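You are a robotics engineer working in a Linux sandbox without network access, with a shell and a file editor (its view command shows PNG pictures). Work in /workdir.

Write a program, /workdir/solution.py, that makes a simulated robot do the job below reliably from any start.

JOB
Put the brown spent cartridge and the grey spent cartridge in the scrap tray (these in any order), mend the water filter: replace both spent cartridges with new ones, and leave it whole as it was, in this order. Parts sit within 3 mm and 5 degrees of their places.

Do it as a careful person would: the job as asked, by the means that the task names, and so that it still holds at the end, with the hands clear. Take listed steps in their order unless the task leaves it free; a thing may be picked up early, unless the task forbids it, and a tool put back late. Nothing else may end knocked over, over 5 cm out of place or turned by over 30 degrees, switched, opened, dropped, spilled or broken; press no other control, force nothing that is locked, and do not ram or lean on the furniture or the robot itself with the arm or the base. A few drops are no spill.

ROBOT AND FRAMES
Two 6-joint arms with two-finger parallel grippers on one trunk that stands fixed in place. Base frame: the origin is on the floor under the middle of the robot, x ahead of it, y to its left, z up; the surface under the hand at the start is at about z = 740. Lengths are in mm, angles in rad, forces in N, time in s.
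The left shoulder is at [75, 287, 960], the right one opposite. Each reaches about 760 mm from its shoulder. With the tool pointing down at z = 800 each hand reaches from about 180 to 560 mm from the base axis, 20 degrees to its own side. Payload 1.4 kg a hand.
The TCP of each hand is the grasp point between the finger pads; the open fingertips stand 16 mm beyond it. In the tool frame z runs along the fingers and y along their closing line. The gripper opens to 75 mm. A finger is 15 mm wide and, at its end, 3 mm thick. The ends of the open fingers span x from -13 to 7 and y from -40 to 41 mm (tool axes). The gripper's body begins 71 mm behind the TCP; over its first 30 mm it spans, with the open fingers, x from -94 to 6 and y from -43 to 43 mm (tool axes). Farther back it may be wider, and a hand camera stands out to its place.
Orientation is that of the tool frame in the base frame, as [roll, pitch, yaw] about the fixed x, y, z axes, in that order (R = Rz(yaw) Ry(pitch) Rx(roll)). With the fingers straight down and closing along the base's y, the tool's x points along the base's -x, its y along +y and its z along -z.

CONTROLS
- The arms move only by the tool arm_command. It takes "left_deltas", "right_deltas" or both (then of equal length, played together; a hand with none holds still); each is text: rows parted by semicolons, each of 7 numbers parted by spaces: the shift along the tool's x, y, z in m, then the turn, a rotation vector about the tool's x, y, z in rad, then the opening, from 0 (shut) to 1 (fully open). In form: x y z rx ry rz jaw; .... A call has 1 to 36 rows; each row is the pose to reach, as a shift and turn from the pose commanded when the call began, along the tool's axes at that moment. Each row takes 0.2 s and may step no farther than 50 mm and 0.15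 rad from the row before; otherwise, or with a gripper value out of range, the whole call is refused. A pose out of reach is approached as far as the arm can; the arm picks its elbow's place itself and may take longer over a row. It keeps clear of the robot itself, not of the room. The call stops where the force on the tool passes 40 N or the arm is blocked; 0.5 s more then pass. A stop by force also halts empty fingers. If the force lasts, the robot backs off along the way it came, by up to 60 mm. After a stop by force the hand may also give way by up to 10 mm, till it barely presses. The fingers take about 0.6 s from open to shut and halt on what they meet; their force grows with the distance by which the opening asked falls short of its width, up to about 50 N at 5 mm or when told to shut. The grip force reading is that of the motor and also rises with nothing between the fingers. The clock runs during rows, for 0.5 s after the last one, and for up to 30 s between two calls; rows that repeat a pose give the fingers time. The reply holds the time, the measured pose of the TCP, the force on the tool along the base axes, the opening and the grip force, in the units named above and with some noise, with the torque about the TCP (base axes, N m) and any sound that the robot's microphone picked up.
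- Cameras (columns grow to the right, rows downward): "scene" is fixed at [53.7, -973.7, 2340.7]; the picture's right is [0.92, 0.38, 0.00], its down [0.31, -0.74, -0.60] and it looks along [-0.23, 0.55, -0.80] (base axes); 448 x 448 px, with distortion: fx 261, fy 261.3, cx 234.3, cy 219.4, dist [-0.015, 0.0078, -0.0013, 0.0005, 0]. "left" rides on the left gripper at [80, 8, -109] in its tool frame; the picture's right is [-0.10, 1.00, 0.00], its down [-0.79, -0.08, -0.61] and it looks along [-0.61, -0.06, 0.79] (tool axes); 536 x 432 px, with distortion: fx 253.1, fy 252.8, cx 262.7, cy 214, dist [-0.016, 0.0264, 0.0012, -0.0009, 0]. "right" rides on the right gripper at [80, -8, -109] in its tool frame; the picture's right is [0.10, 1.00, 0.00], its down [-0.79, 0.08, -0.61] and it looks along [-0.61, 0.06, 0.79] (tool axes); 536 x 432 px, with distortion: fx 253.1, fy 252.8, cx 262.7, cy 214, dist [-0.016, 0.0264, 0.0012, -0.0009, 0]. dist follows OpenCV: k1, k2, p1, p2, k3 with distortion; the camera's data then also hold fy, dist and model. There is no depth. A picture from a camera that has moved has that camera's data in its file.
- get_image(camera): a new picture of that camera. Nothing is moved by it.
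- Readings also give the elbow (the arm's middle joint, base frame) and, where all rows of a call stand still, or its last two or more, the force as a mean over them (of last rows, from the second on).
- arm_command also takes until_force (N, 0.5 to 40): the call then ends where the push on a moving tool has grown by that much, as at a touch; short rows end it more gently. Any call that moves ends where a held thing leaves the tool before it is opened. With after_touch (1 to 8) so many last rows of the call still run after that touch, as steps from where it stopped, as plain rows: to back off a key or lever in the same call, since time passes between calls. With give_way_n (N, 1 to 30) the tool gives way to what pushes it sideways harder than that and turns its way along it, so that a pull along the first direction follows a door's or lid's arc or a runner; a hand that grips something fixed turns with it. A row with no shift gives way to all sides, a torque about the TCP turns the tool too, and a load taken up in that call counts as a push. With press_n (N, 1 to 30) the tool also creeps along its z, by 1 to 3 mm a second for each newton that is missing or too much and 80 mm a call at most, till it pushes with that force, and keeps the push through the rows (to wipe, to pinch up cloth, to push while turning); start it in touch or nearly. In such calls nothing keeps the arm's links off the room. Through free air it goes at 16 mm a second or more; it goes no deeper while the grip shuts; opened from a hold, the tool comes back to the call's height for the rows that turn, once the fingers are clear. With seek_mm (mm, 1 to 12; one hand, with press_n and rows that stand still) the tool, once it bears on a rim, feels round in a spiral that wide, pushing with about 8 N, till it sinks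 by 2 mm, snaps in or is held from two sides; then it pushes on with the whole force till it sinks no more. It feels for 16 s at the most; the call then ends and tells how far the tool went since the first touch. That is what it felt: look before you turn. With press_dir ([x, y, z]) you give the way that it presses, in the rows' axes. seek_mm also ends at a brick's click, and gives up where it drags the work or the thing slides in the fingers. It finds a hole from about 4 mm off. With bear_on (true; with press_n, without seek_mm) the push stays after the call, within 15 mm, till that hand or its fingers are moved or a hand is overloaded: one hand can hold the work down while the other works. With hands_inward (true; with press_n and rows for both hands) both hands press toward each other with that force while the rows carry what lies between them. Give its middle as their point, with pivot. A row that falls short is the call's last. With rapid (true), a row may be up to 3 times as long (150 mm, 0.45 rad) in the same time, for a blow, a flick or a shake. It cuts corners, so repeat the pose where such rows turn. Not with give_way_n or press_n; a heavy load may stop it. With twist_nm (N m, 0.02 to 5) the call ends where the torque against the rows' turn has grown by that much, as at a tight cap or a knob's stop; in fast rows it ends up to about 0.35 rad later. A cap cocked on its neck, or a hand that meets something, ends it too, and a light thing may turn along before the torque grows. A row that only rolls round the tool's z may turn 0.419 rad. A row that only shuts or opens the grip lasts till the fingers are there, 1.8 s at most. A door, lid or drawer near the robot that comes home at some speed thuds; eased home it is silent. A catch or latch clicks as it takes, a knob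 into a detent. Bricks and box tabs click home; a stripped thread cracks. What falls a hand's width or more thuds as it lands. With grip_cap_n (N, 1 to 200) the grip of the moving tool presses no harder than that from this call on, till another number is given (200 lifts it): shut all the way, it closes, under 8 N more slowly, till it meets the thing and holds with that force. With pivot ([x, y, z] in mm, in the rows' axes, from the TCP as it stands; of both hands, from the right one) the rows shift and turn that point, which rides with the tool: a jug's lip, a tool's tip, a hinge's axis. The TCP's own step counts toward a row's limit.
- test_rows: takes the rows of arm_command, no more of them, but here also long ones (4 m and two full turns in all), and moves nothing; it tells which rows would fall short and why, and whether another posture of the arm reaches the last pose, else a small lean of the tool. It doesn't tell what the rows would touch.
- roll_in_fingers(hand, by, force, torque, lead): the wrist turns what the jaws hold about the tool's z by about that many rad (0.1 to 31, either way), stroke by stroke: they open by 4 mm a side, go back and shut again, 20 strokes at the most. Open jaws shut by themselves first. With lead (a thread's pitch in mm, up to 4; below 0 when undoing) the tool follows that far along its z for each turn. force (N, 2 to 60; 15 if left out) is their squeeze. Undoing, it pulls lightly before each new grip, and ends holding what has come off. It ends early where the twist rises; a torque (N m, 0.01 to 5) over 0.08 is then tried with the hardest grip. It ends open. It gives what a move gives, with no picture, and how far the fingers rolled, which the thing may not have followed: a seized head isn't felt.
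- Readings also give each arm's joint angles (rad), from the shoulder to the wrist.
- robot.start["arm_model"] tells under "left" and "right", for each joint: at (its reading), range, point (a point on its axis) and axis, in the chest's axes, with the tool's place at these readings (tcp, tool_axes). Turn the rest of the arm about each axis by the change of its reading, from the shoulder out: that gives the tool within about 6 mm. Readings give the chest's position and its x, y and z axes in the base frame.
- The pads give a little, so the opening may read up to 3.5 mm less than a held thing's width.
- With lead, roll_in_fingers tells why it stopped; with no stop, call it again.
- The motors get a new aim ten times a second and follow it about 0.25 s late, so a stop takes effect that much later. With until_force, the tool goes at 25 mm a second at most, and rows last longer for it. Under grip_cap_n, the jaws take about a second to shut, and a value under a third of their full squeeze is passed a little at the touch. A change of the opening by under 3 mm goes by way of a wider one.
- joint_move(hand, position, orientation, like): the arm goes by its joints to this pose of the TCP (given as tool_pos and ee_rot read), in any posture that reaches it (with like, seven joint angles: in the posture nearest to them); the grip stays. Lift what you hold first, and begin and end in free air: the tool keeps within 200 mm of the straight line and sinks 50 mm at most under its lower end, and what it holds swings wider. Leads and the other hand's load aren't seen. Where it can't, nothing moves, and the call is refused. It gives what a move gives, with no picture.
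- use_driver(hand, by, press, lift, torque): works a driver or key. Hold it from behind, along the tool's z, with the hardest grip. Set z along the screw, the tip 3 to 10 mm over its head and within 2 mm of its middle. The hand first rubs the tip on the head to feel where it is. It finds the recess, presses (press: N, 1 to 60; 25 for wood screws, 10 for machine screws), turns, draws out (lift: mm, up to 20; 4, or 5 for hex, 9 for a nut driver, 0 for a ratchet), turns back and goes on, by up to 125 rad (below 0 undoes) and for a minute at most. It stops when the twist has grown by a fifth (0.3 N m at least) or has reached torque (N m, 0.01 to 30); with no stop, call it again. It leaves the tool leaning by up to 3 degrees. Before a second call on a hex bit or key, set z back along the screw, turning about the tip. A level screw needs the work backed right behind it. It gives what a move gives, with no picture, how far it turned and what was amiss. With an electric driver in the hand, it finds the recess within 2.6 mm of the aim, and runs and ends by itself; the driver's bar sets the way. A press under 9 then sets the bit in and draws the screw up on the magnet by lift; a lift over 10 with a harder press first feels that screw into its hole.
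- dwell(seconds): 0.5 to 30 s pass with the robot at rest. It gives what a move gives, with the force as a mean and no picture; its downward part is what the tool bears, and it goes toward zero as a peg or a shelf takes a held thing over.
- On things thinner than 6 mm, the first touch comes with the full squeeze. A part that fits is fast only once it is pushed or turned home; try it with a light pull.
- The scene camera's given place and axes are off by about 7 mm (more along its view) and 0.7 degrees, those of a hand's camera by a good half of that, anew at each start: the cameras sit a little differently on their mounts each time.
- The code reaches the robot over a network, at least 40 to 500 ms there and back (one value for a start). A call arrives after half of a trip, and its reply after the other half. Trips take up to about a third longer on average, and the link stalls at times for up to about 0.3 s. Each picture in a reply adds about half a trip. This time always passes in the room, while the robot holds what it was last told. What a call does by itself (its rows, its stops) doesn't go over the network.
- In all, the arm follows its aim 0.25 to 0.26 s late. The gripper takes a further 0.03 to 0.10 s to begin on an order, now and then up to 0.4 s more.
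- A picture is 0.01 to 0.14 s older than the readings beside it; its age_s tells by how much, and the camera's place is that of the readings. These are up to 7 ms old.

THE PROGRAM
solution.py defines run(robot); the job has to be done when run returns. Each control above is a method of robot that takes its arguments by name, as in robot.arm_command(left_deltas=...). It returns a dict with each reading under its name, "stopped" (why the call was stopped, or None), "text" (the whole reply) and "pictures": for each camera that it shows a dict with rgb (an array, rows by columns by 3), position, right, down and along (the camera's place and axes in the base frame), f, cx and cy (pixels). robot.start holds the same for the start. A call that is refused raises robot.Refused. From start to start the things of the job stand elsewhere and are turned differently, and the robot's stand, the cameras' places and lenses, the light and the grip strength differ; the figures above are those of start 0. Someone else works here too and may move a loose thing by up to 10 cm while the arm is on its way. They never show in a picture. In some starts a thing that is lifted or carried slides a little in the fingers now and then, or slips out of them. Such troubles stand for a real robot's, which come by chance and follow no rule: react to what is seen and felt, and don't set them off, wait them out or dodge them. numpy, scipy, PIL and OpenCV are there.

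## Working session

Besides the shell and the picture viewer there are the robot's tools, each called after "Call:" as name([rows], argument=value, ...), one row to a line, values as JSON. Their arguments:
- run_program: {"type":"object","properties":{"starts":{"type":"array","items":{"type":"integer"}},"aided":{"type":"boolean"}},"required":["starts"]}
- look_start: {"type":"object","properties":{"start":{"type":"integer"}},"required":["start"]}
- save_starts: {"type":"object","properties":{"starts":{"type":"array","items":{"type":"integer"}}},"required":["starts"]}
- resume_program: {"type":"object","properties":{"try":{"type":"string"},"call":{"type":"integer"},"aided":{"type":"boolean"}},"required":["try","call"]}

Start 0 reads:
t: 0.0
left_tool_pos: [253.9, 102.5, 1026.0]
left_ee_rot: [3.14, 0.003, 3.14]
left_contact_force: [0.2, 0.1, -0.4]
left_wrist_torque: [0.04, -0.02, -0.01]
left_gripper_width: 74.9
left_grasp_force: 0.1
left_joint angles: [0.695, 0.154, 0.0, 1.475, 1.51, 1.574, 0.693]
left_elbow: [103.0, 260.4, 1222.9]
right_tool_pos: [297.6, -150.5, 1026.0]
right_ee_rot: [3.136, 0.0, -3.138]
right_contact_force: [0.4, 0.1, -0.1]
right_wrist_torque: [0.01, -0.05, 0.0]
right_gripper_width: 75.3
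right_grasp_force: 0.1
right_joint angles: [0.487, 0.192, 0.0, 1.433, 1.515, 1.566, 0.483]
right_elbow: [120.5, -267.0, 1216.2]
chest position: [-0.1, 0.0, 960.1]
chest axes: [[1.0, 0.0002, 0.0], [-0.0002, 1.0, 0.0], [0.0, 0.0, 1.0]]
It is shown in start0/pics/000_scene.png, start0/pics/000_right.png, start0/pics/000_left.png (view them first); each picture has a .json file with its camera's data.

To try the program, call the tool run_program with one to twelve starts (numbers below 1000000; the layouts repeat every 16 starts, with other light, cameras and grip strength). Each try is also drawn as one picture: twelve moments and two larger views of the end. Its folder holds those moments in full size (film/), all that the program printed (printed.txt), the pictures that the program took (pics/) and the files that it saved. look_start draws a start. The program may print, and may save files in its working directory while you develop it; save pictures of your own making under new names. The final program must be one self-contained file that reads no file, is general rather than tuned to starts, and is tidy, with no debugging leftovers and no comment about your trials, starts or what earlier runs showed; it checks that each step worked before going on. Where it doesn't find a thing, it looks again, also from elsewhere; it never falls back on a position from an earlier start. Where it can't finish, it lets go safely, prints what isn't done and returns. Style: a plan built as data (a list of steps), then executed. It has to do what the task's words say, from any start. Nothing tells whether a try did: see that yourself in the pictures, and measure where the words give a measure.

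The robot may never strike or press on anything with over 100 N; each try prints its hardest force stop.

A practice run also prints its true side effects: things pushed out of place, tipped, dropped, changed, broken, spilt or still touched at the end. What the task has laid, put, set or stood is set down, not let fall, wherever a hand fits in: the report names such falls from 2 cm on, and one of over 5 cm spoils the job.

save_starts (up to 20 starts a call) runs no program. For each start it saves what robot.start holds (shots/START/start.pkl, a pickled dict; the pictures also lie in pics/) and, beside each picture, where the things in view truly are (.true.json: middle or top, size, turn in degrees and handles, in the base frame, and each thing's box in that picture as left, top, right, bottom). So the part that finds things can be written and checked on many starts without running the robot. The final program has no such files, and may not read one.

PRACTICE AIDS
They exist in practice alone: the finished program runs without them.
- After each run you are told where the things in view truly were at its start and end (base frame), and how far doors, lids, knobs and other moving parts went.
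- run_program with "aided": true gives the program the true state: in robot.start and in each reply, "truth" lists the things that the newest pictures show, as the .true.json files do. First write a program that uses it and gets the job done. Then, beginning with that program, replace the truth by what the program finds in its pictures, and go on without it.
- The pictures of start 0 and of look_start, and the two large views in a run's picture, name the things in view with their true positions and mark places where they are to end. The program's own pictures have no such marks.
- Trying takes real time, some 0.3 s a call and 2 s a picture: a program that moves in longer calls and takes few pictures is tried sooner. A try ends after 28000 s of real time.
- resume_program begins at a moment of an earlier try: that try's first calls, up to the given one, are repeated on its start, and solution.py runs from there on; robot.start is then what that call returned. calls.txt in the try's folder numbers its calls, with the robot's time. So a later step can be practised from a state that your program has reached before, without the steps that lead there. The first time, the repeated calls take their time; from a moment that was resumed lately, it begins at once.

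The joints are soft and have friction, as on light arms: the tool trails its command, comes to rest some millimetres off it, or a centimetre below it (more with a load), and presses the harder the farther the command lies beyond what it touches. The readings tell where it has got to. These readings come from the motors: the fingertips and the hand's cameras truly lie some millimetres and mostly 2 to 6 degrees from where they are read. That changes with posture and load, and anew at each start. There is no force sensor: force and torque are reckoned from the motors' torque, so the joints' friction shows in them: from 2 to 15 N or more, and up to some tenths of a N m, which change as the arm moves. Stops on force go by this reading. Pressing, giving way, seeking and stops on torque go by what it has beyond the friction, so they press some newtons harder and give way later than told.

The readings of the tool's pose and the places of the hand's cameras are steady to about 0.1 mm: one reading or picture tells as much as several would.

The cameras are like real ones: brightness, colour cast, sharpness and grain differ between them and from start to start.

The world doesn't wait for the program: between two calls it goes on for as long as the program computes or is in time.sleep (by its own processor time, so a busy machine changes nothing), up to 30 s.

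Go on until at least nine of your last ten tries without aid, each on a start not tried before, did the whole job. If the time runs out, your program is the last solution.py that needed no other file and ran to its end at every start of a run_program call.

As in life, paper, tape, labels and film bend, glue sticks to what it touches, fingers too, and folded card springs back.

```bash
cd /workdir; ls -laR . | head -50; cat start0/pics/*.json; nproc; python3 -V
```

```text
.:
total 16
drwxr-xr-x  4 agent agent 4096 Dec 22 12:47 .
drwxr-xr-x 22 root  root  4096 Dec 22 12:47 ..
drwxr-xr-x  2 agent agent 4096 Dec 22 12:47 pics
drwxr-xr-x  3 agent agent 4096 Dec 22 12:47 start0

./pics:
total 8
drwxr-xr-x 2 agent agent 4096 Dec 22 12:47 .
drwxr-xr-x 4 agent agent 4096 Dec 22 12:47 ..

./start0:
total 12
drwxr-xr-x 3 agent agent 4096 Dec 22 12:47 .
drwxr-xr-x 4 agent agent 4096 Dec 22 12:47 ..
drwxr-xr-x 2 agent agent 4096 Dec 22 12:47 pics

./start0/pics:
total 836
drwxr-xr-x 2 agent agent   4096 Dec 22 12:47 .
drwxr-xr-x 3 agent agent   4096 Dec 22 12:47 ..
-rw-r--r-- 1 agent agent    273 Jan  1  1970 000_left.json
-rw-r--r-- 1 agent agent 270427 Jan  1  1970 000_left.png
-rw-r--r-- 1 agent agent    272 Jan  1  1970 000_right.json
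-rw-r--r-- 1 agent agent 271795 Jan  1  1970 000_right.png
-rw-r--r-- 1 agent agent    273 Jan  1  1970 000_scene.json
-rw-r--r-- 1 agent agent 284585 Jan  1  1970 000_scene.png
{"position": [174.2, 111.1, 1135.1], "right": [0.0981, 0.9952, 0.001], "down": [0.7847, -0.0779, 0.615], "along": [0.6121, -0.0596, -0.7886], "f": 253.1, "cx": 262.7, "cy": 214.0, "fy": 252.8, "dist": [-0.016, 0.0264, 0.0012, -0.0009, 0], "model": "radial", "age_s": 0.035}{"position": [216.8, -158.3, 1134.6], "right": [-0.1033, 0.9946, 0.005], "down": [0.7864, 0.0785, 0.6127], "along": [0.609, 0.0672, -0.7903], "f": 253.1, "cx": 262.7, "cy": 214.0, "fy": 252.8, "dist": [-0.016, 0.0264, 0.0012, -0.0009, 0], "model": "radial", "age_s": 0.02}{"position": [53.7, -973.7, 2340.7], "right": [0.9232, 0.3843, 0.0], "down": [0.3085, -0.7411, -0.5963], "along": [-0.2291, 0.5505, -0.8028], "f": 261.0, "cx": 234.3, "cy": 219.4, "fy": 261.3, "dist": [-0.015, 0.0078, -0.0013, 0.0005, 0], "model": "radial", "age_s": 0.097}2
Python 3.13.15
```

View /workdir/start0/pics/000_scene.png

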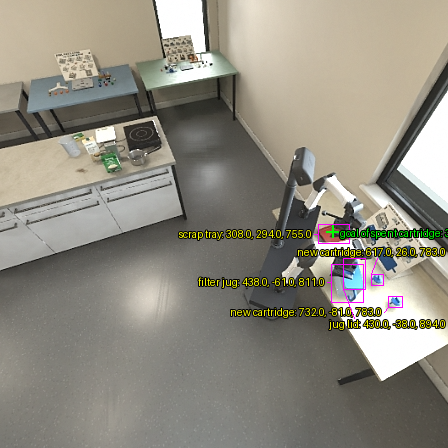

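View /workdir/start0/pics/000_right.png

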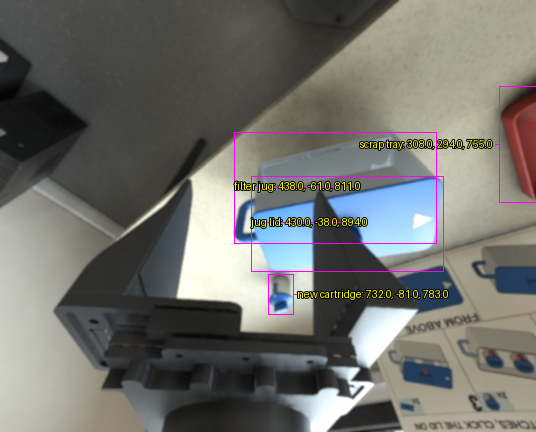

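View /workdir/start0/pics/000_left.png

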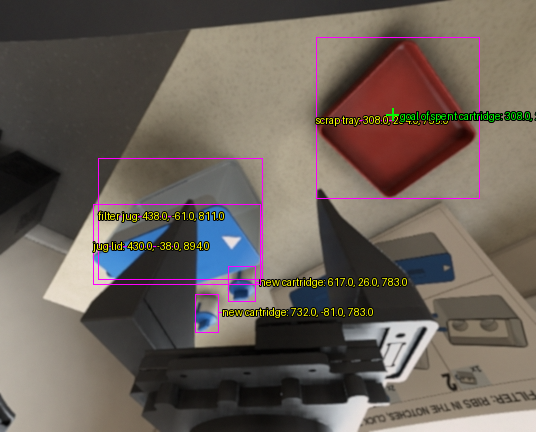

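Call:
save_starts(starts=[0,1,2,3,4,5,6,7,8,9,10,11,12,13,14,15])

```text
shots/0: start.pkl, pics/000_scene.true.json, pics/000_right.true.json, pics/000_left.true.json
shots/1: start.pkl, pics/000_scene.true.json, pics/000_right.true.json, pics/000_left.true.json
shots/2: start.pkl, pics/000_scene.true.json, pics/000_right.true.json, pics/000_left.true.json
shots/3: start.pkl, pics/000_scene.true.json, pics/000_right.true.json, pics/000_left.true.json
shots/4: start.pkl, pics/000_scene.true.json, pics/000_right.true.json, pics/000_left.true.json
shots/5: start.pkl, pics/000_scene.true.json, pics/000_right.true.json, pics/000_left.true.json
shots/6: start.pkl, pics/000_scene.true.json, pics/000_right.true.json, pics/000_left.true.json
shots/7: start.pkl, pics/000_scene.true.json, pics/000_right.true.json, pics/000_left.true.json
shots/8: start.pkl, pics/000_scene.true.json, pics/000_right.true.json, pics/000_left.true.json
shots/9: start.pkl, pics/000_scene.true.json, pics/000_right.true.json, pics/000_left.true.json
shots/10: start.pkl, pics/000_scene.true.json, pics/000_right.true.json, pics/000_left.true.json
shots/11: start.pkl, pics/000_scene.true.json, pics/000_right.true.json, pics/000_left.true.json
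shots/12: start.pkl, pics/000_scene.true.json, pics/000_right.true.json, pics/000_left.true.json
shots/13: start.pkl, pics/000_scene.true.json, pics/000_right.true.json, pics/000_left.true.json
shots/14: start.pkl, pics/000_scene.true.json, pics/000_right.true.json, pics/000_left.true.json
shots/15: start.pkl, pics/000_scene.true.json, pics/000_right.true.json, pics/000_left.true.json
```

Call:
look_start(start=1)

```text
t: 0.0
left_tool_pos: [300.9, 147.1, 1025.7]
left_ee_rot: [3.138, 0.002, 3.141]
left_contact_force: [0.3, 0.2, 0.1]
left_wrist_torque: [0.03, 0.0, -0.02]
left_gripper_width: 74.9
left_grasp_force: 0.1
left_joint angles: [0.496, 0.213, 0.0, 1.407, 1.522, 1.574, 0.494]
left_elbow: [128.3, 264.7, 1217.8]
right_tool_pos: [260.2, -462.9, 1022.1]
right_ee_rot: [-3.126, 0.002, 3.138]
right_contact_force: [0.5, 0.6, -0.2]
right_wrist_torque: [0.0, 0.0, 0.0]
right_gripper_width: 75.1
right_grasp_force: 0.1
right_joint angles: [-0.581, 0.084, 0.0, 1.571, 1.477, 1.583, -0.579]
right_elbow: [94.8, -324.3, 1221.5]
chest position: [0.0, -0.1, 960.0]
chest axes: [[1.0, 0.0, 0.0], [0.0, 1.0, 0.0], [0.0, 0.0, 1.0]]
pictures: runs/002_start1/pics/000_scene.png, runs/002_start1/pics/000_right.png, runs/002_start1/pics/000_left.png
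```

```bash
cd /workdir; ls shots/0 shots/0/pics; for f in shots/0/pics/*.true.json; do echo $f; cat $f; echo; done; python3 -c "
import pickle
d=pickle.load(open('shots/0/start.pkl','rb'))
for k,v in d.items():
    if k!='pictures': print(k,':',v)
print({k:{a:(b if a!='rgb' else b.shape) for a,b in v.items()} for k,v in d['pictures'].items()})
"
```

```text
shots/0:
pics
start.pkl

shots/0/pics:
000_left.json
000_left.png
000_left.true.json
000_right.json
000_right.png
000_right.true.json
000_scene.json
000_scene.png
000_scene.true.json
shots/0/pics/000_left.true.json
{"time_s": 0.0, "things": [{"name": "scrap tray", "top": [308.0, 294.0, 744.0], "size": [144.0, 184.0], "yaw": -45.0}, {"name": "filter jug", "centre": [438.0, -61.0, 811.0], "size": [276.0, 116.0, 142.0], "yaw": -69.0, "tilt": 0, "foot_top_z": [740.0, 882.0], "box": [98, 158, 262, 279]}, {"name": "new cartridge", "centre": [732.0, -81.0, 783.0], "size": [58.0, 64.0, 86.0], "yaw": -53.0, "tilt": 0, "foot_top_z": [740.0, 826.0], "box": [195, 294, 218, 332]}, {"name": "new cartridge", "centre": [617.0, 26.0, 783.0], "size": [58.0, 64.0, 86.0], "yaw": -83.0, "tilt": 0, "foot_top_z": [740.0, 826.0], "box": [228, 266, 255, 301]}, {"name": "jug lid", "centre": [430.0, -38.0, 894.0], "size": [228.0, 118.0, 37.0], "yaw": -69.0, "tilt": 0, "foot_top_z": [875.0, 912.0], "box": [93, 204, 260, 284]}, {"name": "scrap tray", "centre": [308.0, 294.0, 755.0], "size": [150.0, 190.0, 30.0], "yaw": -45.0, "tilt": 0, "foot_top_z": [740.0, 770.0], "box": [316, 37, 479, 198]}]}
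shots/0/pics/000_right.true.json
{"time_s": 0.0, "things": [{"name": "scrap tray", "top": [308.0, 294.0, 744.0], "size": [144.0, 184.0], "yaw": -45.0}, {"name": "filter jug", "centre": [438.0, -61.0, 811.0], "size": [276.0, 116.0, 142.0], "yaw": -69.0, "tilt": 0, "foot_top_z": [740.0, 882.0], "box": [234, 132, 436, 243]}, {"name": "new cartridge", "centre": [732.0, -81.0, 783.0], "size": [58.0, 64.0, 86.0], "yaw": -53.0, "tilt": 0, "foot_top_z": [740.0, 826.0], "box": [268, 274, 293, 314]}, {"name": "new cartridge", "centre": [617.0, 26.0, 783.0], "size": [58.0, 64.0, 86.0], "yaw": -83.0, "tilt": 0, "foot_top_z": [740.0, 826.0]}, {"name": "jug lid", "centre": [430.0, -38.0, 894.0], "size": [228.0, 118.0, 37.0], "yaw": -69.0, "tilt": 0, "foot_top_z": [875.0, 912.0], "box": [251, 176, 443, 271]}, {"name": "scrap tray", "centre": [308.0, 294.0, 755.0], "size": [150.0, 190.0, 30.0], "yaw": -45.0, "tilt": 0, "foot_top_z": [740.0, 770.0], "box": [499, 86, 540, 202]}]}
shots/0/pics/000_scene.true.json
{"time_s": 0.0, "things": [{"name": "scrap tray", "top": [308.0, 294.0, 744.0], "size": [144.0, 184.0], "yaw": -45.0}, {"name": "filter jug", "centre": [438.0, -61.0, 811.0], "size": [276.0, 116.0, 142.0], "yaw": -69.0, "tilt": 0, "foot_top_z": [740.0, 882.0], "box": [331, 264, 363, 302]}, {"name": "new cartridge", "centre": [732.0, -81.0, 783.0], "size": [58.0, 64.0, 86.0], "yaw": -53.0, "tilt": 0, "foot_top_z": [740.0, 826.0], "box": [388, 296, 402, 307]}, {"name": "new cartridge", "centre": [617.0, 26.0, 783.0], "size": [58.0, 64.0, 86.0], "yaw": -83.0, "tilt": 0, "foot_top_z": [740.0, 826.0], "box": [371, 274, 383, 285]}, {"name": "jug lid", "centre": [430.0, -38.0, 894.0], "size": [228.0, 118.0, 37.0], "yaw": -69.0, "tilt": 0, "foot_top_z": [875.0, 912.0], "box": [343, 258, 365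, 289]}, {"name": "scrap tray", "centre": [308.0, 294.0, 755.0], "size": [150.0, 190.0, 30.0], "yaw": -45.0, "tilt": 0, "foot_top_z": [740.0, 770.0], "box": [318, 224, 349, 243]}]}
stopped : None
text : t: 0.0
left_tool_pos: [253.9, 102.5, 1026.0]
left_ee_rot: [3.14, 0.003, 3.14]
left_contact_force: [0.2, 0.1, -0.4]
left_wrist_torque: [0.04, -0.02, -0.01]
left_gripper_width: 74.9
left_grasp_force: 0.1
left_joint angles: [0.695, 0.154, 0.0, 1.475, 1.51, 1.574, 0.693]
left_elbow: [103.0, 260.4, 1222.9]
right_tool_pos: [297.6, -150.5, 1026.0]
right_ee_rot: [3.136, 0.0, -3.138]
right_contact_force: [0.4, 0.1, -0.1]
right_wrist_torque: [0.01, -0.05, 0.0]
right_gripper_width: 75.3
right_grasp_force: 0.1
right_joint angles: [0.487, 0.192, 0.0, 1.433, 1.515, 1.566, 0.483]
right_elbow: [120.5, -267.0, 1216.2]
chest position: [-0.1, 0.0, 960.1]
chest axes: [[1.0, 0.0002, 0.0], [-0.0002, 1.0, 0.0], [0.0, 0.0, 1.0]]
t : 0.0
left_tool_pos : [253.9, 102.5, 1026.0]
left_ee_rot : [3.14, 0.003, 3.14]
left_contact_force : [0.2, 0.1, -0.4]
left_wrist_torque : [0.04, -0.02, -0.01]
left_gripper_width : 74.9
left_grasp_force : 0.1
left_joint angles : [0.695, 0.154, 0.0, 1.475, 1.51, 1.574, 0.693]
left_elbow : [103.0, 260.4, 1222.9]
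right_tool_pos : [297.6, -150.5, 1026.0]
right_ee_rot : [3.136, 0.0, -3.138]
right_contact_force : [0.4, 0.1, -0.1]
right_wrist_torque : [0.01, -0.05, 0.0]
right_gripper_width : 75.3
right_grasp_force : 0.1
right_joint angles : [0.487, 0.192, 0.0, 1.433, 1.515, 1.566, 0.483]
right_elbow : [120.5, -267.0, 1216.2]
chest position : [-0.1, 0.0, 960.1]
chest axes : [[1.0, 0.0002, 0.0], [-0.0002, 1.0, 0.0], [0.0, 0.0, 1.0]]
arm_model : {'left': {'at': [0.69482, 0.15429, 0.0, 1.4755, 1.50954, 1.57411, 0.69237], 'range': [[-2.58309, 3.01942], [-1.53589, 2.05949], [0.0, 0.0], [0.03491, 3.05433], [-1.53589, 1.53589], [0.03491, 3.10669], [-2.05949, 2.05949]], 'point': [[60.0, 300.0, -40.9], [75.3, 287.2, 0.0], [75.3, 287.2, 0.0], [106.5, 261.2, 260.9], [297.1, 102.3, 306.3], [327.6, 77.0, 232.4], [297.4, 102.3, 197.0]], 'axis': [[0.0, 0.0, -1.0], [0.6403, 0.7682, 0.0], [0.0, 0.0, 0.0], [0.6403, 0.7682, 0.0], [0.6403, 0.7682, 0.0], [0.7682, -0.6403, 0.0023], [-0.0039, -0.0011, 1.0]], 'slides': [False, False, False, False, False, False, False], 'tcp': [253.9, 102.6, 65.9], 'tool_axes': [[-1.0, 0.0024, -0.0039], [0.0024, 1.0, 0.0011], [0.0039, 0.0011, -1.0]]}, 'right': {'at': [0.48642, 0.19146, 0.0, 1.43204, 1.51564, 1.56626, 0.48276], 'range': [[-2.58309, 3.01942], [-1.53589, 2.05949], [0.0, 0.0], [0.03491, 3.05433], [-1.53589, 1.53589], [0.03491, 3.10669], [-2.05949, 2.05949]], 'point': [[60.0, -300.0, -40.9], [77.7, -290.6, 0.0], [77.7, -290.6, 0.0], [122.1, -267.2, 259.2], [341.1, -151.3, 306.2], [376.2, -132.8, 232.3], [341.3, -151.1, 196.9]], 'axis': [[0.0, 0.0, 1.0], [-0.4675, 0.884, 0.0], [0.0, 0.0, 0.0], [-0.4675, 0.884, 0.0], [-0.4675, 0.884, 0.0], [-0.884, -0.4675, -0.0025], [0.0001, 0.0051, -1.0]], 'slides': [False, False, False, False, False, False, False], 'tcp': [297.3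, -150.6, 65.9], 'tool_axes': [[-1.0, -0.0037, -0.0001], [-0.0037, 1.0, 0.0051], [0.0001, 0.0051, -1.0]]}}
{'scene': {'position': array([  53.7, -973.7, 2340.7]), 'right': array([0.9232, 0.3843, 0.    ]), 'down': array([ 0.3085, -0.7411, -0.5963]), 'along': array([-0.2291,  0.5505, -0.8028]), 'f': 261.0, 'cx': 234.3, 'cy': 219.4, 'fy': 261.3, 'dist': array([-0.015 ,  0.0078, -0.0013,  0.0005,  0.    ]), 'model': 'radial', 'age_s': 0.097, 'rgb': (448, 448, 3)}, 'right': {'position': array([ 216.8, -158.3, 1134.6]), 'right': array([-0.1033,  0.9946,  0.005 ]), 'down': array([0.7864, 0.0785, 0.6127]), 'along': array([ 0.609 ,  0.0672, -0.7903]), 'f': 253.1, 'cx': 262.7, 'cy': 214.0, 'fy': 252.8, 'dist': array([-0.016 ,  0.0264,  0.0012, -0.0009,  0.    ]), 'model': 'radial', 'age_s': 0.02, 'rgb': (432, 536, 3)}, 'left': {'position': array([ 174.2,  111.1, 1135.1]), 'right': array([0.0981, 0.9952, 0.001 ]), 'down': array([ 0.7847, -0.0779,  0.615 ]), 'along': array([ 0.6121, -0.0596, -0.7886]), 'f': 253.1, 'cx': 262.7, 'cy': 214.0, 'fy': 252.8, 'dist': array([-0.016 ,  0.0264,  0.0012, -0.0009,  0.    ]), 'model': 'radial', 'age_s': 0.035, 'rgb': (432, 536, 3)}}
```

View /workdir/runs/002_start1/pics/000_scene.png

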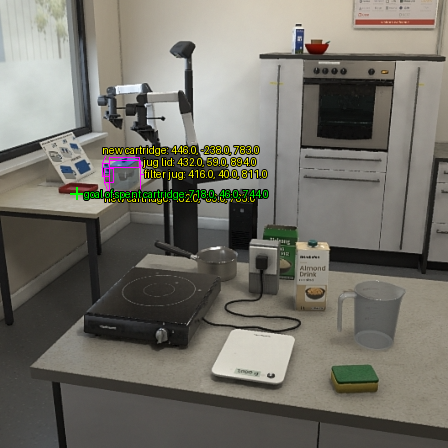

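View /workdir/runs/002_start1/pics/000_left.png

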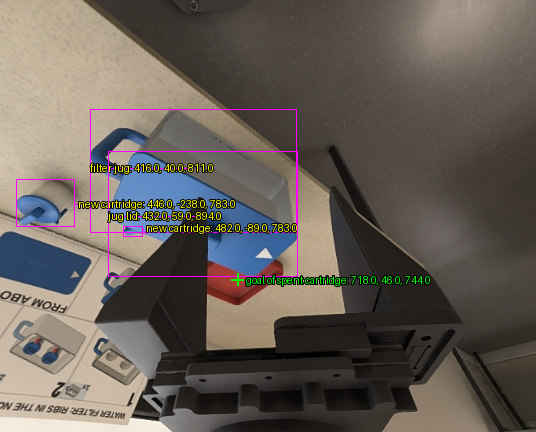

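View /workdir/runs/002_start1/pics/000_right.png

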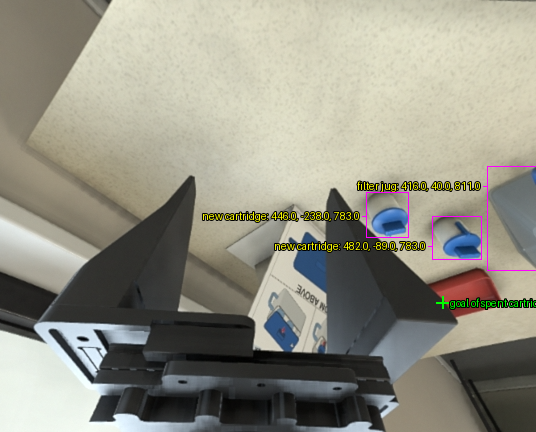

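```bash
cd /workdir; mkdir -p dev; cat > dev/lay.py <<'E'
import json,pickle,numpy as np,cv2
ims={'left':[],'right':[],'scene':[]}
for s in range(16):
    d=pickle.load(open(f'shots/{s}/start.pkl','rb'))
    th={}
    for c in ims:
        ims[c].append(d['pictures'][c]['rgb'])
        for t in json.load(open(f'shots/{s}/pics/000_{c}.true.json'))['things']:
            if 'centre' in t: th[(t['name'],tuple(t['centre']))]=t
    print(s,d['left_tool_pos'],d['right_tool_pos'],d['chest position'],d['pictures']['scene']['position'],d['pictures']['scene']['f'],d['pictures']['left']['f'],[d['pictures'][c]['rgb'].shape for c in ims])
    for k in sorted(th): t=th[k];print('    ',t['name'],t['centre'],t['size'],t['yaw'],t['foot_top_z'])
for c in ims:
    a=[cv2.resize(i,(ims[c][0].shape[1],ims[c][0].shape[0])) for i in ims[c]]
    m=np.vstack([np.hstack(a[i*4:i*4+4]) for i in range(4)])
    cv2.imwrite(f'dev/m_{c}.png',m[...,::-1])
E
python3 dev/lay.py; python3 -c "import matplotlib; print(matplotlib.__version__)"; pip list 2>/dev/null
```

```text
0 [253.9, 102.5, 1026.0] [297.6, -150.5, 1026.0] [-0.1, 0.0, 960.1] [  53.7 -973.7 2340.7] 261.0 253.1 [(432, 536, 3), (432, 536, 3), (448, 448, 3)]
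     filter jug [438.0, -61.0, 811.0] [276.0, 116.0, 142.0] -69.0 [740.0, 882.0]
     jug lid [430.0, -38.0, 894.0] [228.0, 118.0, 37.0] -69.0 [875.0, 912.0]
     new cartridge [617.0, 26.0, 783.0] [58.0, 64.0, 86.0] -83.0 [740.0, 826.0]
     new cartridge [732.0, -81.0, 783.0] [58.0, 64.0, 86.0] -53.0 [740.0, 826.0]
     scrap tray [308.0, 294.0, 755.0] [150.0, 190.0, 30.0] -45.0 [740.0, 770.0]
1 [300.9, 147.1, 1025.7] [260.2, -462.9, 1022.1] [0.0, -0.1, 960.0] [1633.7 3247.7 1606.2] 563.7 253.1 [(432, 536, 3), (432, 536, 3), (448, 448, 3)]
     filter jug [416.0, 40.0, 811.0] [276.0, 116.0, 142.0] -131.0 [740.0, 882.0]
     jug lid [432.0, 59.0, 894.0] [228.0, 118.0, 37.0] -131.0 [875.0, 912.0]
     new cartridge [446.0, -238.0, 783.0] [58.0, 64.0, 86.0] 112.0 [740.0, 826.0]
     new cartridge [482.0, -89.0, 783.0] [58.0, 64.0, 86.0] -77.0 [740.0, 826.0]
2 [282.2, 177.3, 1025.5] [397.3, -301.8, 884.0] [0.0, 0.1, 960.0] [ 337.6 -802.2 2242.2] 257.0 253.1 [(432, 536, 3), (432, 536, 3), (448, 448, 3)]
     filter jug [429.0, 22.0, 811.0] [276.0, 116.0, 142.0] -37.0 [740.0, 882.0]
     jug lid [409.0, 37.0, 894.0] [228.0, 118.0, 37.0] -37.0 [875.0, 912.0]
     new cartridge [476.0, 187.0, 783.0] [58.0, 64.0, 86.0] 168.0 [740.0, 826.0]
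     new cartridge [633.0, -109.0, 783.0] [58.0, 64.0, 86.0] 23.0 [740.0, 826.0]
     scrap tray [308.0, 293.0, 755.0] [150.0, 190.0, 30.0] -45.0 [740.0, 770.0]
3 [251.8, 108.2, 1025.7] [259.3, -462.5, 1023.3] [0.1, 0.1, 960.0] [ 673.  -815.7 1911.9] 274.3 253.1 [(432, 536, 3), (432, 536, 3), (448, 448, 3)]
     filter jug [473.0, -58.0, 811.0] [276.0, 116.0, 142.0] -40.0 [740.0, 882.0]
     jug lid [454.0, -42.0, 894.0] [228.0, 118.0, 37.0] -40.0 [875.0, 912.0]
     new cartridge [539.0, 74.0, 783.0] [58.0, 64.0, 86.0] -100.0 [740.0, 826.0]
     new cartridge [698.0, -92.0, 783.0] [58.0, 64.0, 86.0] 38.0 [740.0, 826.0]
     scrap tray [449.0, 223.0, 755.0] [150.0, 190.0, 30.0] -45.0 [740.0, 770.0]
     spent cartridge [427.0, -24.0, 828.0] [58.0, 64.0, 86.0] -40.0 [785.0, 871.0]
     spent cartridge [496.0, -82.0, 828.0] [58.0, 64.0, 86.0] -40.0 [785.0, 871.0]
4 [302.0, 144.2, 1026.3] [260.6, -460.4, 1023.4] [-0.0, -0.1, 959.8] [ 918.9 -752.5 1472.3] 323.4 253.1 [(432, 536, 3), (432, 536, 3), (448, 448, 3)]
     filter jug [433.0, -82.0, 811.0] [276.0, 116.0, 142.0] -24.0 [740.0, 882.0]
     jug lid [411.0, -72.0, 894.0] [228.0, 118.0, 37.0] -24.0 [875.0, 912.0]
     leaflet [701.0, 168.0, 873.0] [420.0, 193.0, 265.0] -41.0 [740.0, 1005.0]
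     new cartridge [487.0, 143.0, 783.0] [58.0, 64.0, 86.0] -40.0 [740.0, 826.0]
     new cartridge [644.0, -58.0, 783.0] [58.0, 64.0, 86.0] 55.0 [740.0, 826.0]
     scrap tray [308.0, 293.0, 755.0] [150.0, 190.0, 30.0] -45.0 [740.0, 770.0]
     spent cartridge [380.0, -61.0, 828.0] [58.0, 64.0, 86.0] -24.0 [785.0, 871.0]
     spent cartridge [462.0, -98.0, 828.0] [58.0, 64.0, 86.0] -24.0 [785.0, 871.0]
5 [259.8, 81.6, 1025.9] [258.5, -463.7, 1023.9] [-0.0, 0.0, 960.0] [  508.2 -1128.3  1847. ] 273.8 253.1 [(432, 536, 3), (432, 536, 3), (448, 448, 3)]
     filter jug [453.0, -57.0, 811.0] [276.0, 116.0, 142.0] -49.0 [740.0, 882.0]
     jug lid [437.0, -39.0, 894.0] [228.0, 118.0, 37.0] -49.0 [875.0, 912.0]
     new cartridge [512.0, 116.0, 783.0] [58.0, 64.0, 86.0] 103.0 [740.0, 826.0]
     new cartridge [673.0, -160.0, 783.0] [58.0, 64.0, 86.0] -29.0 [740.0, 826.0]
     scrap tray [378.0, 223.0, 755.0] [150.0, 190.0, 30.0] -45.0 [740.0, 770.0]
     spent cartridge [414.0, -17.0, 828.0] [58.0, 64.0, 86.0] -49.0 [785.0, 871.0]
     spent cartridge [473.0, -84.0, 828.0] [58.0, 64.0, 86.0] -49.0 [785.0, 871.0]
6 [306.4, 301.3, 1022.7] [231.6, -492.2, 1023.1] [0.0, -0.2, 960.2] [  388.2 -1139.4  1981. ] 239.1 253.1 [(432, 536, 3), (432, 536, 3), (448, 448, 3)]
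     filter jug [534.0, -194.0, 811.0] [276.0, 116.0, 142.0] -40.0 [740.0, 882.0]
     jug lid [515.0, -178.0, 894.0] [228.0, 118.0, 37.0] -40.0 [875.0, 912.0]
     new cartridge [473.0, 53.0, 783.0] [58.0, 64.0, 86.0] 51.0 [740.0, 826.0]
     new cartridge [579.0, -35.0, 783.0] [58.0, 64.0, 86.0] 130.0 [740.0, 826.0]
     scrap tray [378.0, 223.0, 755.0] [150.0, 190.0, 30.0] -45.0 [740.0, 770.0]
     spent cartridge [489.0, -160.0, 828.0] [58.0, 64.0, 86.0] -40.0 [785.0, 871.0]
7 [264.2, 71.2, 1024.8] [249.0, -473.6, 1024.2] [0.0, -0.1, 960.0] [  325.2 -1096.6  1978.5] 236.8 253.1 [(432, 536, 3), (432, 536, 3), (448, 448, 3)]
     filter jug [470.0, -125.0, 811.0] [276.0, 116.0, 142.0] -66.0 [740.0, 882.0]
     jug lid [460.0, -102.0, 894.0] [228.0, 118.0, 37.0] -66.0 [875.0, 912.0]
     new cartridge [492.0, 92.0, 783.0] [58.0, 64.0, 86.0] -19.0 [740.0, 826.0]
     new cartridge [681.0, -83.0, 783.0] [58.0, 64.0, 86.0] 156.0 [740.0, 826.0]
     scrap tray [308.0, 294.0, 755.0] [150.0, 190.0, 30.0] -45.0 [740.0, 770.0]
     spent cartridge [444.0, -74.0, 828.0] [58.0, 64.0, 86.0] -66.0 [785.0, 871.0]
     spent cartridge [481.0, -157.0, 828.0] [58.0, 64.0, 86.0] -66.0 [785.0, 871.0]
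8 [254.7, 99.1, 1025.9] [297.4, -153.2, 1026.0] [-0.1, -0.1, 959.9] [ 262.6 -711.7 2311.4] 261.3 253.1 [(432, 536, 3), (432, 536, 3), (448, 448, 3)]
     filter jug [453.0, -97.0, 811.0] [276.0, 116.0, 142.0] -38.0 [740.0, 882.0]
     jug lid [433.0, -82.0, 894.0] [228.0, 118.0, 37.0] -38.0 [875.0, 912.0]
     new cartridge [546.0, 48.0, 783.0] [58.0, 64.0, 86.0] 69.0 [740.0, 826.0]
     new cartridge [678.0, 44.0, 783.0] [58.0, 64.0, 86.0] 130.0 [740.0, 826.0]
     scrap tray [308.0, 294.0, 755.0] [150.0, 190.0, 30.0] -45.0 [740.0, 770.0]
9 [305.0, 299.9, 1024.3] [281.8, -177.3, 1025.8] [0.1, 0.1, 960.1] [ 383.7 -774.3 2264.7] 287.9 253.1 [(432, 536, 3), (432, 536, 3), (448, 448, 3)]
     filter jug [480.0, -168.0, 811.0] [276.0, 116.0, 142.0] -59.0 [740.0, 882.0]
     jug lid [467.0, -146.0, 894.0] [228.0, 118.0, 37.0] -59.0 [875.0, 912.0]
     new cartridge [527.0, 53.0, 783.0] [58.0, 64.0, 86.0] 146.0 [740.0, 826.0]
     new cartridge [600.0, -67.0, 783.0] [58.0, 64.0, 86.0] 137.0 [740.0, 826.0]
     scrap tray [378.0, 223.0, 755.0] [150.0, 190.0, 30.0] -45.0 [740.0, 770.0]
     spent cartridge [448.0, -120.0, 828.0] [58.0, 64.0, 86.0] -59.0 [785.0, 871.0]
10 [260.4, 462.2, 1023.1] [256.0, -96.6, 1025.7] [0.1, 0.1, 960.1] [1188.1 3895.  2024.3] 611.1 253.1 [(432, 536, 3), (432, 536, 3), (448, 448, 3)]
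     filter jug [439.0, 43.0, 811.0] [276.0, 116.0, 142.0] -144.0 [740.0, 882.0]
     jug lid [459.0, 58.0, 894.0] [228.0, 118.0, 37.0] -144.0 [875.0, 912.0]
     new cartridge [360.0, -339.0, 783.0] [58.0, 64.0, 86.0] -77.0 [740.0, 826.0]
     new cartridge [598.0, -13.0, 783.0] [58.0, 64.0, 86.0] 108.0 [740.0, 826.0]
     spent cartridge [411.0, 26.0, 828.0] [58.0, 64.0, 86.0] -144.0 [785.0, 871.0]
     spent cartridge [483.0, 79.0, 828.0] [58.0, 64.0, 86.0] -144.0 [785.0, 871.0]
11 [283.8, 175.8, 1026.0] [399.2, -299.3, 883.6] [-0.0, 0.0, 959.9] [  21.8 -948.8 2305.2] 243.4 253.1 [(432, 536, 3), (432, 536, 3), (448, 448, 3)]
     filter jug [405.0, 8.0, 811.0] [276.0, 116.0, 142.0] -52.0 [740.0, 882.0]
     jug lid [390.0, 27.0, 894.0] [228.0, 118.0, 37.0] -52.0 [875.0, 912.0]
     new cartridge [583.0, 86.0, 783.0] [58.0, 64.0, 86.0] -109.0 [740.0, 826.0]
     new cartridge [649.0, -81.0, 783.0] [58.0, 64.0, 86.0] -72.0 [740.0, 826.0]
     scrap tray [308.0, 364.0, 755.0] [150.0, 190.0, 30.0] -45.0 [740.0, 770.0]
     spent cartridge [423.0, -20.0, 828.0] [58.0, 64.0, 86.0] -52.0 [785.0, 871.0]
12 [302.9, 300.5, 1025.1] [222.5, -499.0, 1026.0] [0.0, 0.0, 959.9] [-1567.3  2339.9  1733.4] 493.1 253.1 [(432, 536, 3), (432, 536, 3), (448, 448, 3)]
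     filter jug [443.0, -237.0, 811.0] [276.0, 116.0, 142.0] -89.0 [740.0, 882.0]
     jug lid [443.0, -213.0, 894.0] [228.0, 118.0, 37.0] -89.0 [875.0, 912.0]
     new cartridge [542.0, -34.0, 783.0] [58.0, 64.0, 86.0] -89.0 [740.0, 826.0]
     new cartridge [627.0, 77.0, 783.0] [58.0, 64.0, 86.0] 176.0 [740.0, 826.0]
     scrap tray [575.0, 240.0, 755.0] [150.0, 190.0, 30.0] -90.0 [740.0, 770.0]
     spent cartridge [440.0, -181.0, 828.0] [58.0, 64.0, 86.0] -89.0 [785.0, 871.0]
     spent cartridge [441.0, -271.0, 828.0] [58.0, 64.0, 86.0] -89.0 [785.0, 871.0]
13 [291.8, 160.6, 1026.1] [251.3, -107.5, 1026.1] [-0.1, -0.0, 959.9] [ 268.3 -923.5 2161. ] 238.4 253.1 [(432, 536, 3), (432, 536, 3), (448, 448, 3)]
     filter jug [412.0, -32.0, 811.0] [276.0, 116.0, 142.0] -19.0 [740.0, 882.0]
     jug lid [389.0, -23.0, 894.0] [228.0, 118.0, 37.0] -19.0 [875.0, 912.0]
     leaflet [657.0, 269.0, 873.0] [420.0, 193.0, 265.0] -43.0 [740.0, 1005.0]
     new cartridge [464.0, 173.0, 783.0] [58.0, 64.0, 86.0] 33.0 [740.0, 826.0]
     new cartridge [714.0, -30.0, 783.0] [58.0, 64.0, 86.0] -120.0 [740.0, 826.0]
     scrap tray [308.0, 293.0, 755.0] [150.0, 190.0, 30.0] -45.0 [740.0, 770.0]
14 [258.0, 88.3, 1026.3] [251.7, -471.7, 1023.7] [-0.2, 0.1, 959.9] [  499.  -1125.4  1873.6] 267.2 253.1 [(432, 536, 3), (432, 536, 3), (448, 448, 3)]
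     filter jug [444.0, -88.0, 811.0] [276.0, 116.0, 142.0] -61.0 [740.0, 882.0]
     jug lid [432.0, -67.0, 894.0] [228.0, 118.0, 37.0] -61.0 [875.0, 912.0]
     new cartridge [253.0, 59.0, 783.0] [58.0, 64.0, 86.0] 163.0 [740.0, 826.0]
     new cartridge [698.0, -163.0, 783.0] [58.0, 64.0, 86.0] -2.0 [740.0, 826.0]
     scrap tray [308.0, 293.0, 755.0] [150.0, 190.0, 30.0] -45.0 [740.0, 770.0]
     spent cartridge [414.0, -40.0, 828.0] [58.0, 64.0, 86.0] -61.0 [785.0, 871.0]
     spent cartridge [458.0, -118.0, 828.0] [58.0, 64.0, 86.0] -61.0 [785.0, 871.0]
15 [257.8, 92.2, 1026.0] [255.2, -467.5, 1023.9] [0.1, -0.0, 959.9] [ -86.8 -958.6 2317.6] 231.8 253.1 [(432, 536, 3), (432, 536, 3), (448, 448, 3)]
     filter jug [438.0, -96.0, 811.0] [276.0, 116.0, 142.0] -52.0 [740.0, 882.0]
     jug lid [423.0, -76.0, 894.0] [228.0, 118.0, 37.0] -52.0 [875.0, 912.0]
     new cartridge [280.0, 74.0, 783.0] [58.0, 64.0, 86.0] -110.0 [740.0, 826.0]
     new cartridge [620.0, -61.0, 783.0] [58.0, 64.0, 86.0] 42.0 [740.0, 826.0]
     scrap tray [308.0, 293.0, 755.0] [150.0, 190.0, 30.0] -45.0 [740.0, 770.0]
     spent cartridge [401.0, -52.0, 828.0] [58.0, 64.0, 86.0] -52.0 [785.0, 871.0]
     spent cartridge [456.0, -124.0, 828.0] [58.0, 64.0, 86.0] -52.0 [785.0, 871.0]Traceback (most recent call last):
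  File "<string>", line 1, in <module>
    import matplotlib; print(matplotlib.__version__)
    ^^^^^^^^^^^^^^^^^
ModuleNotFoundError: No module named 'matplotlib'
```

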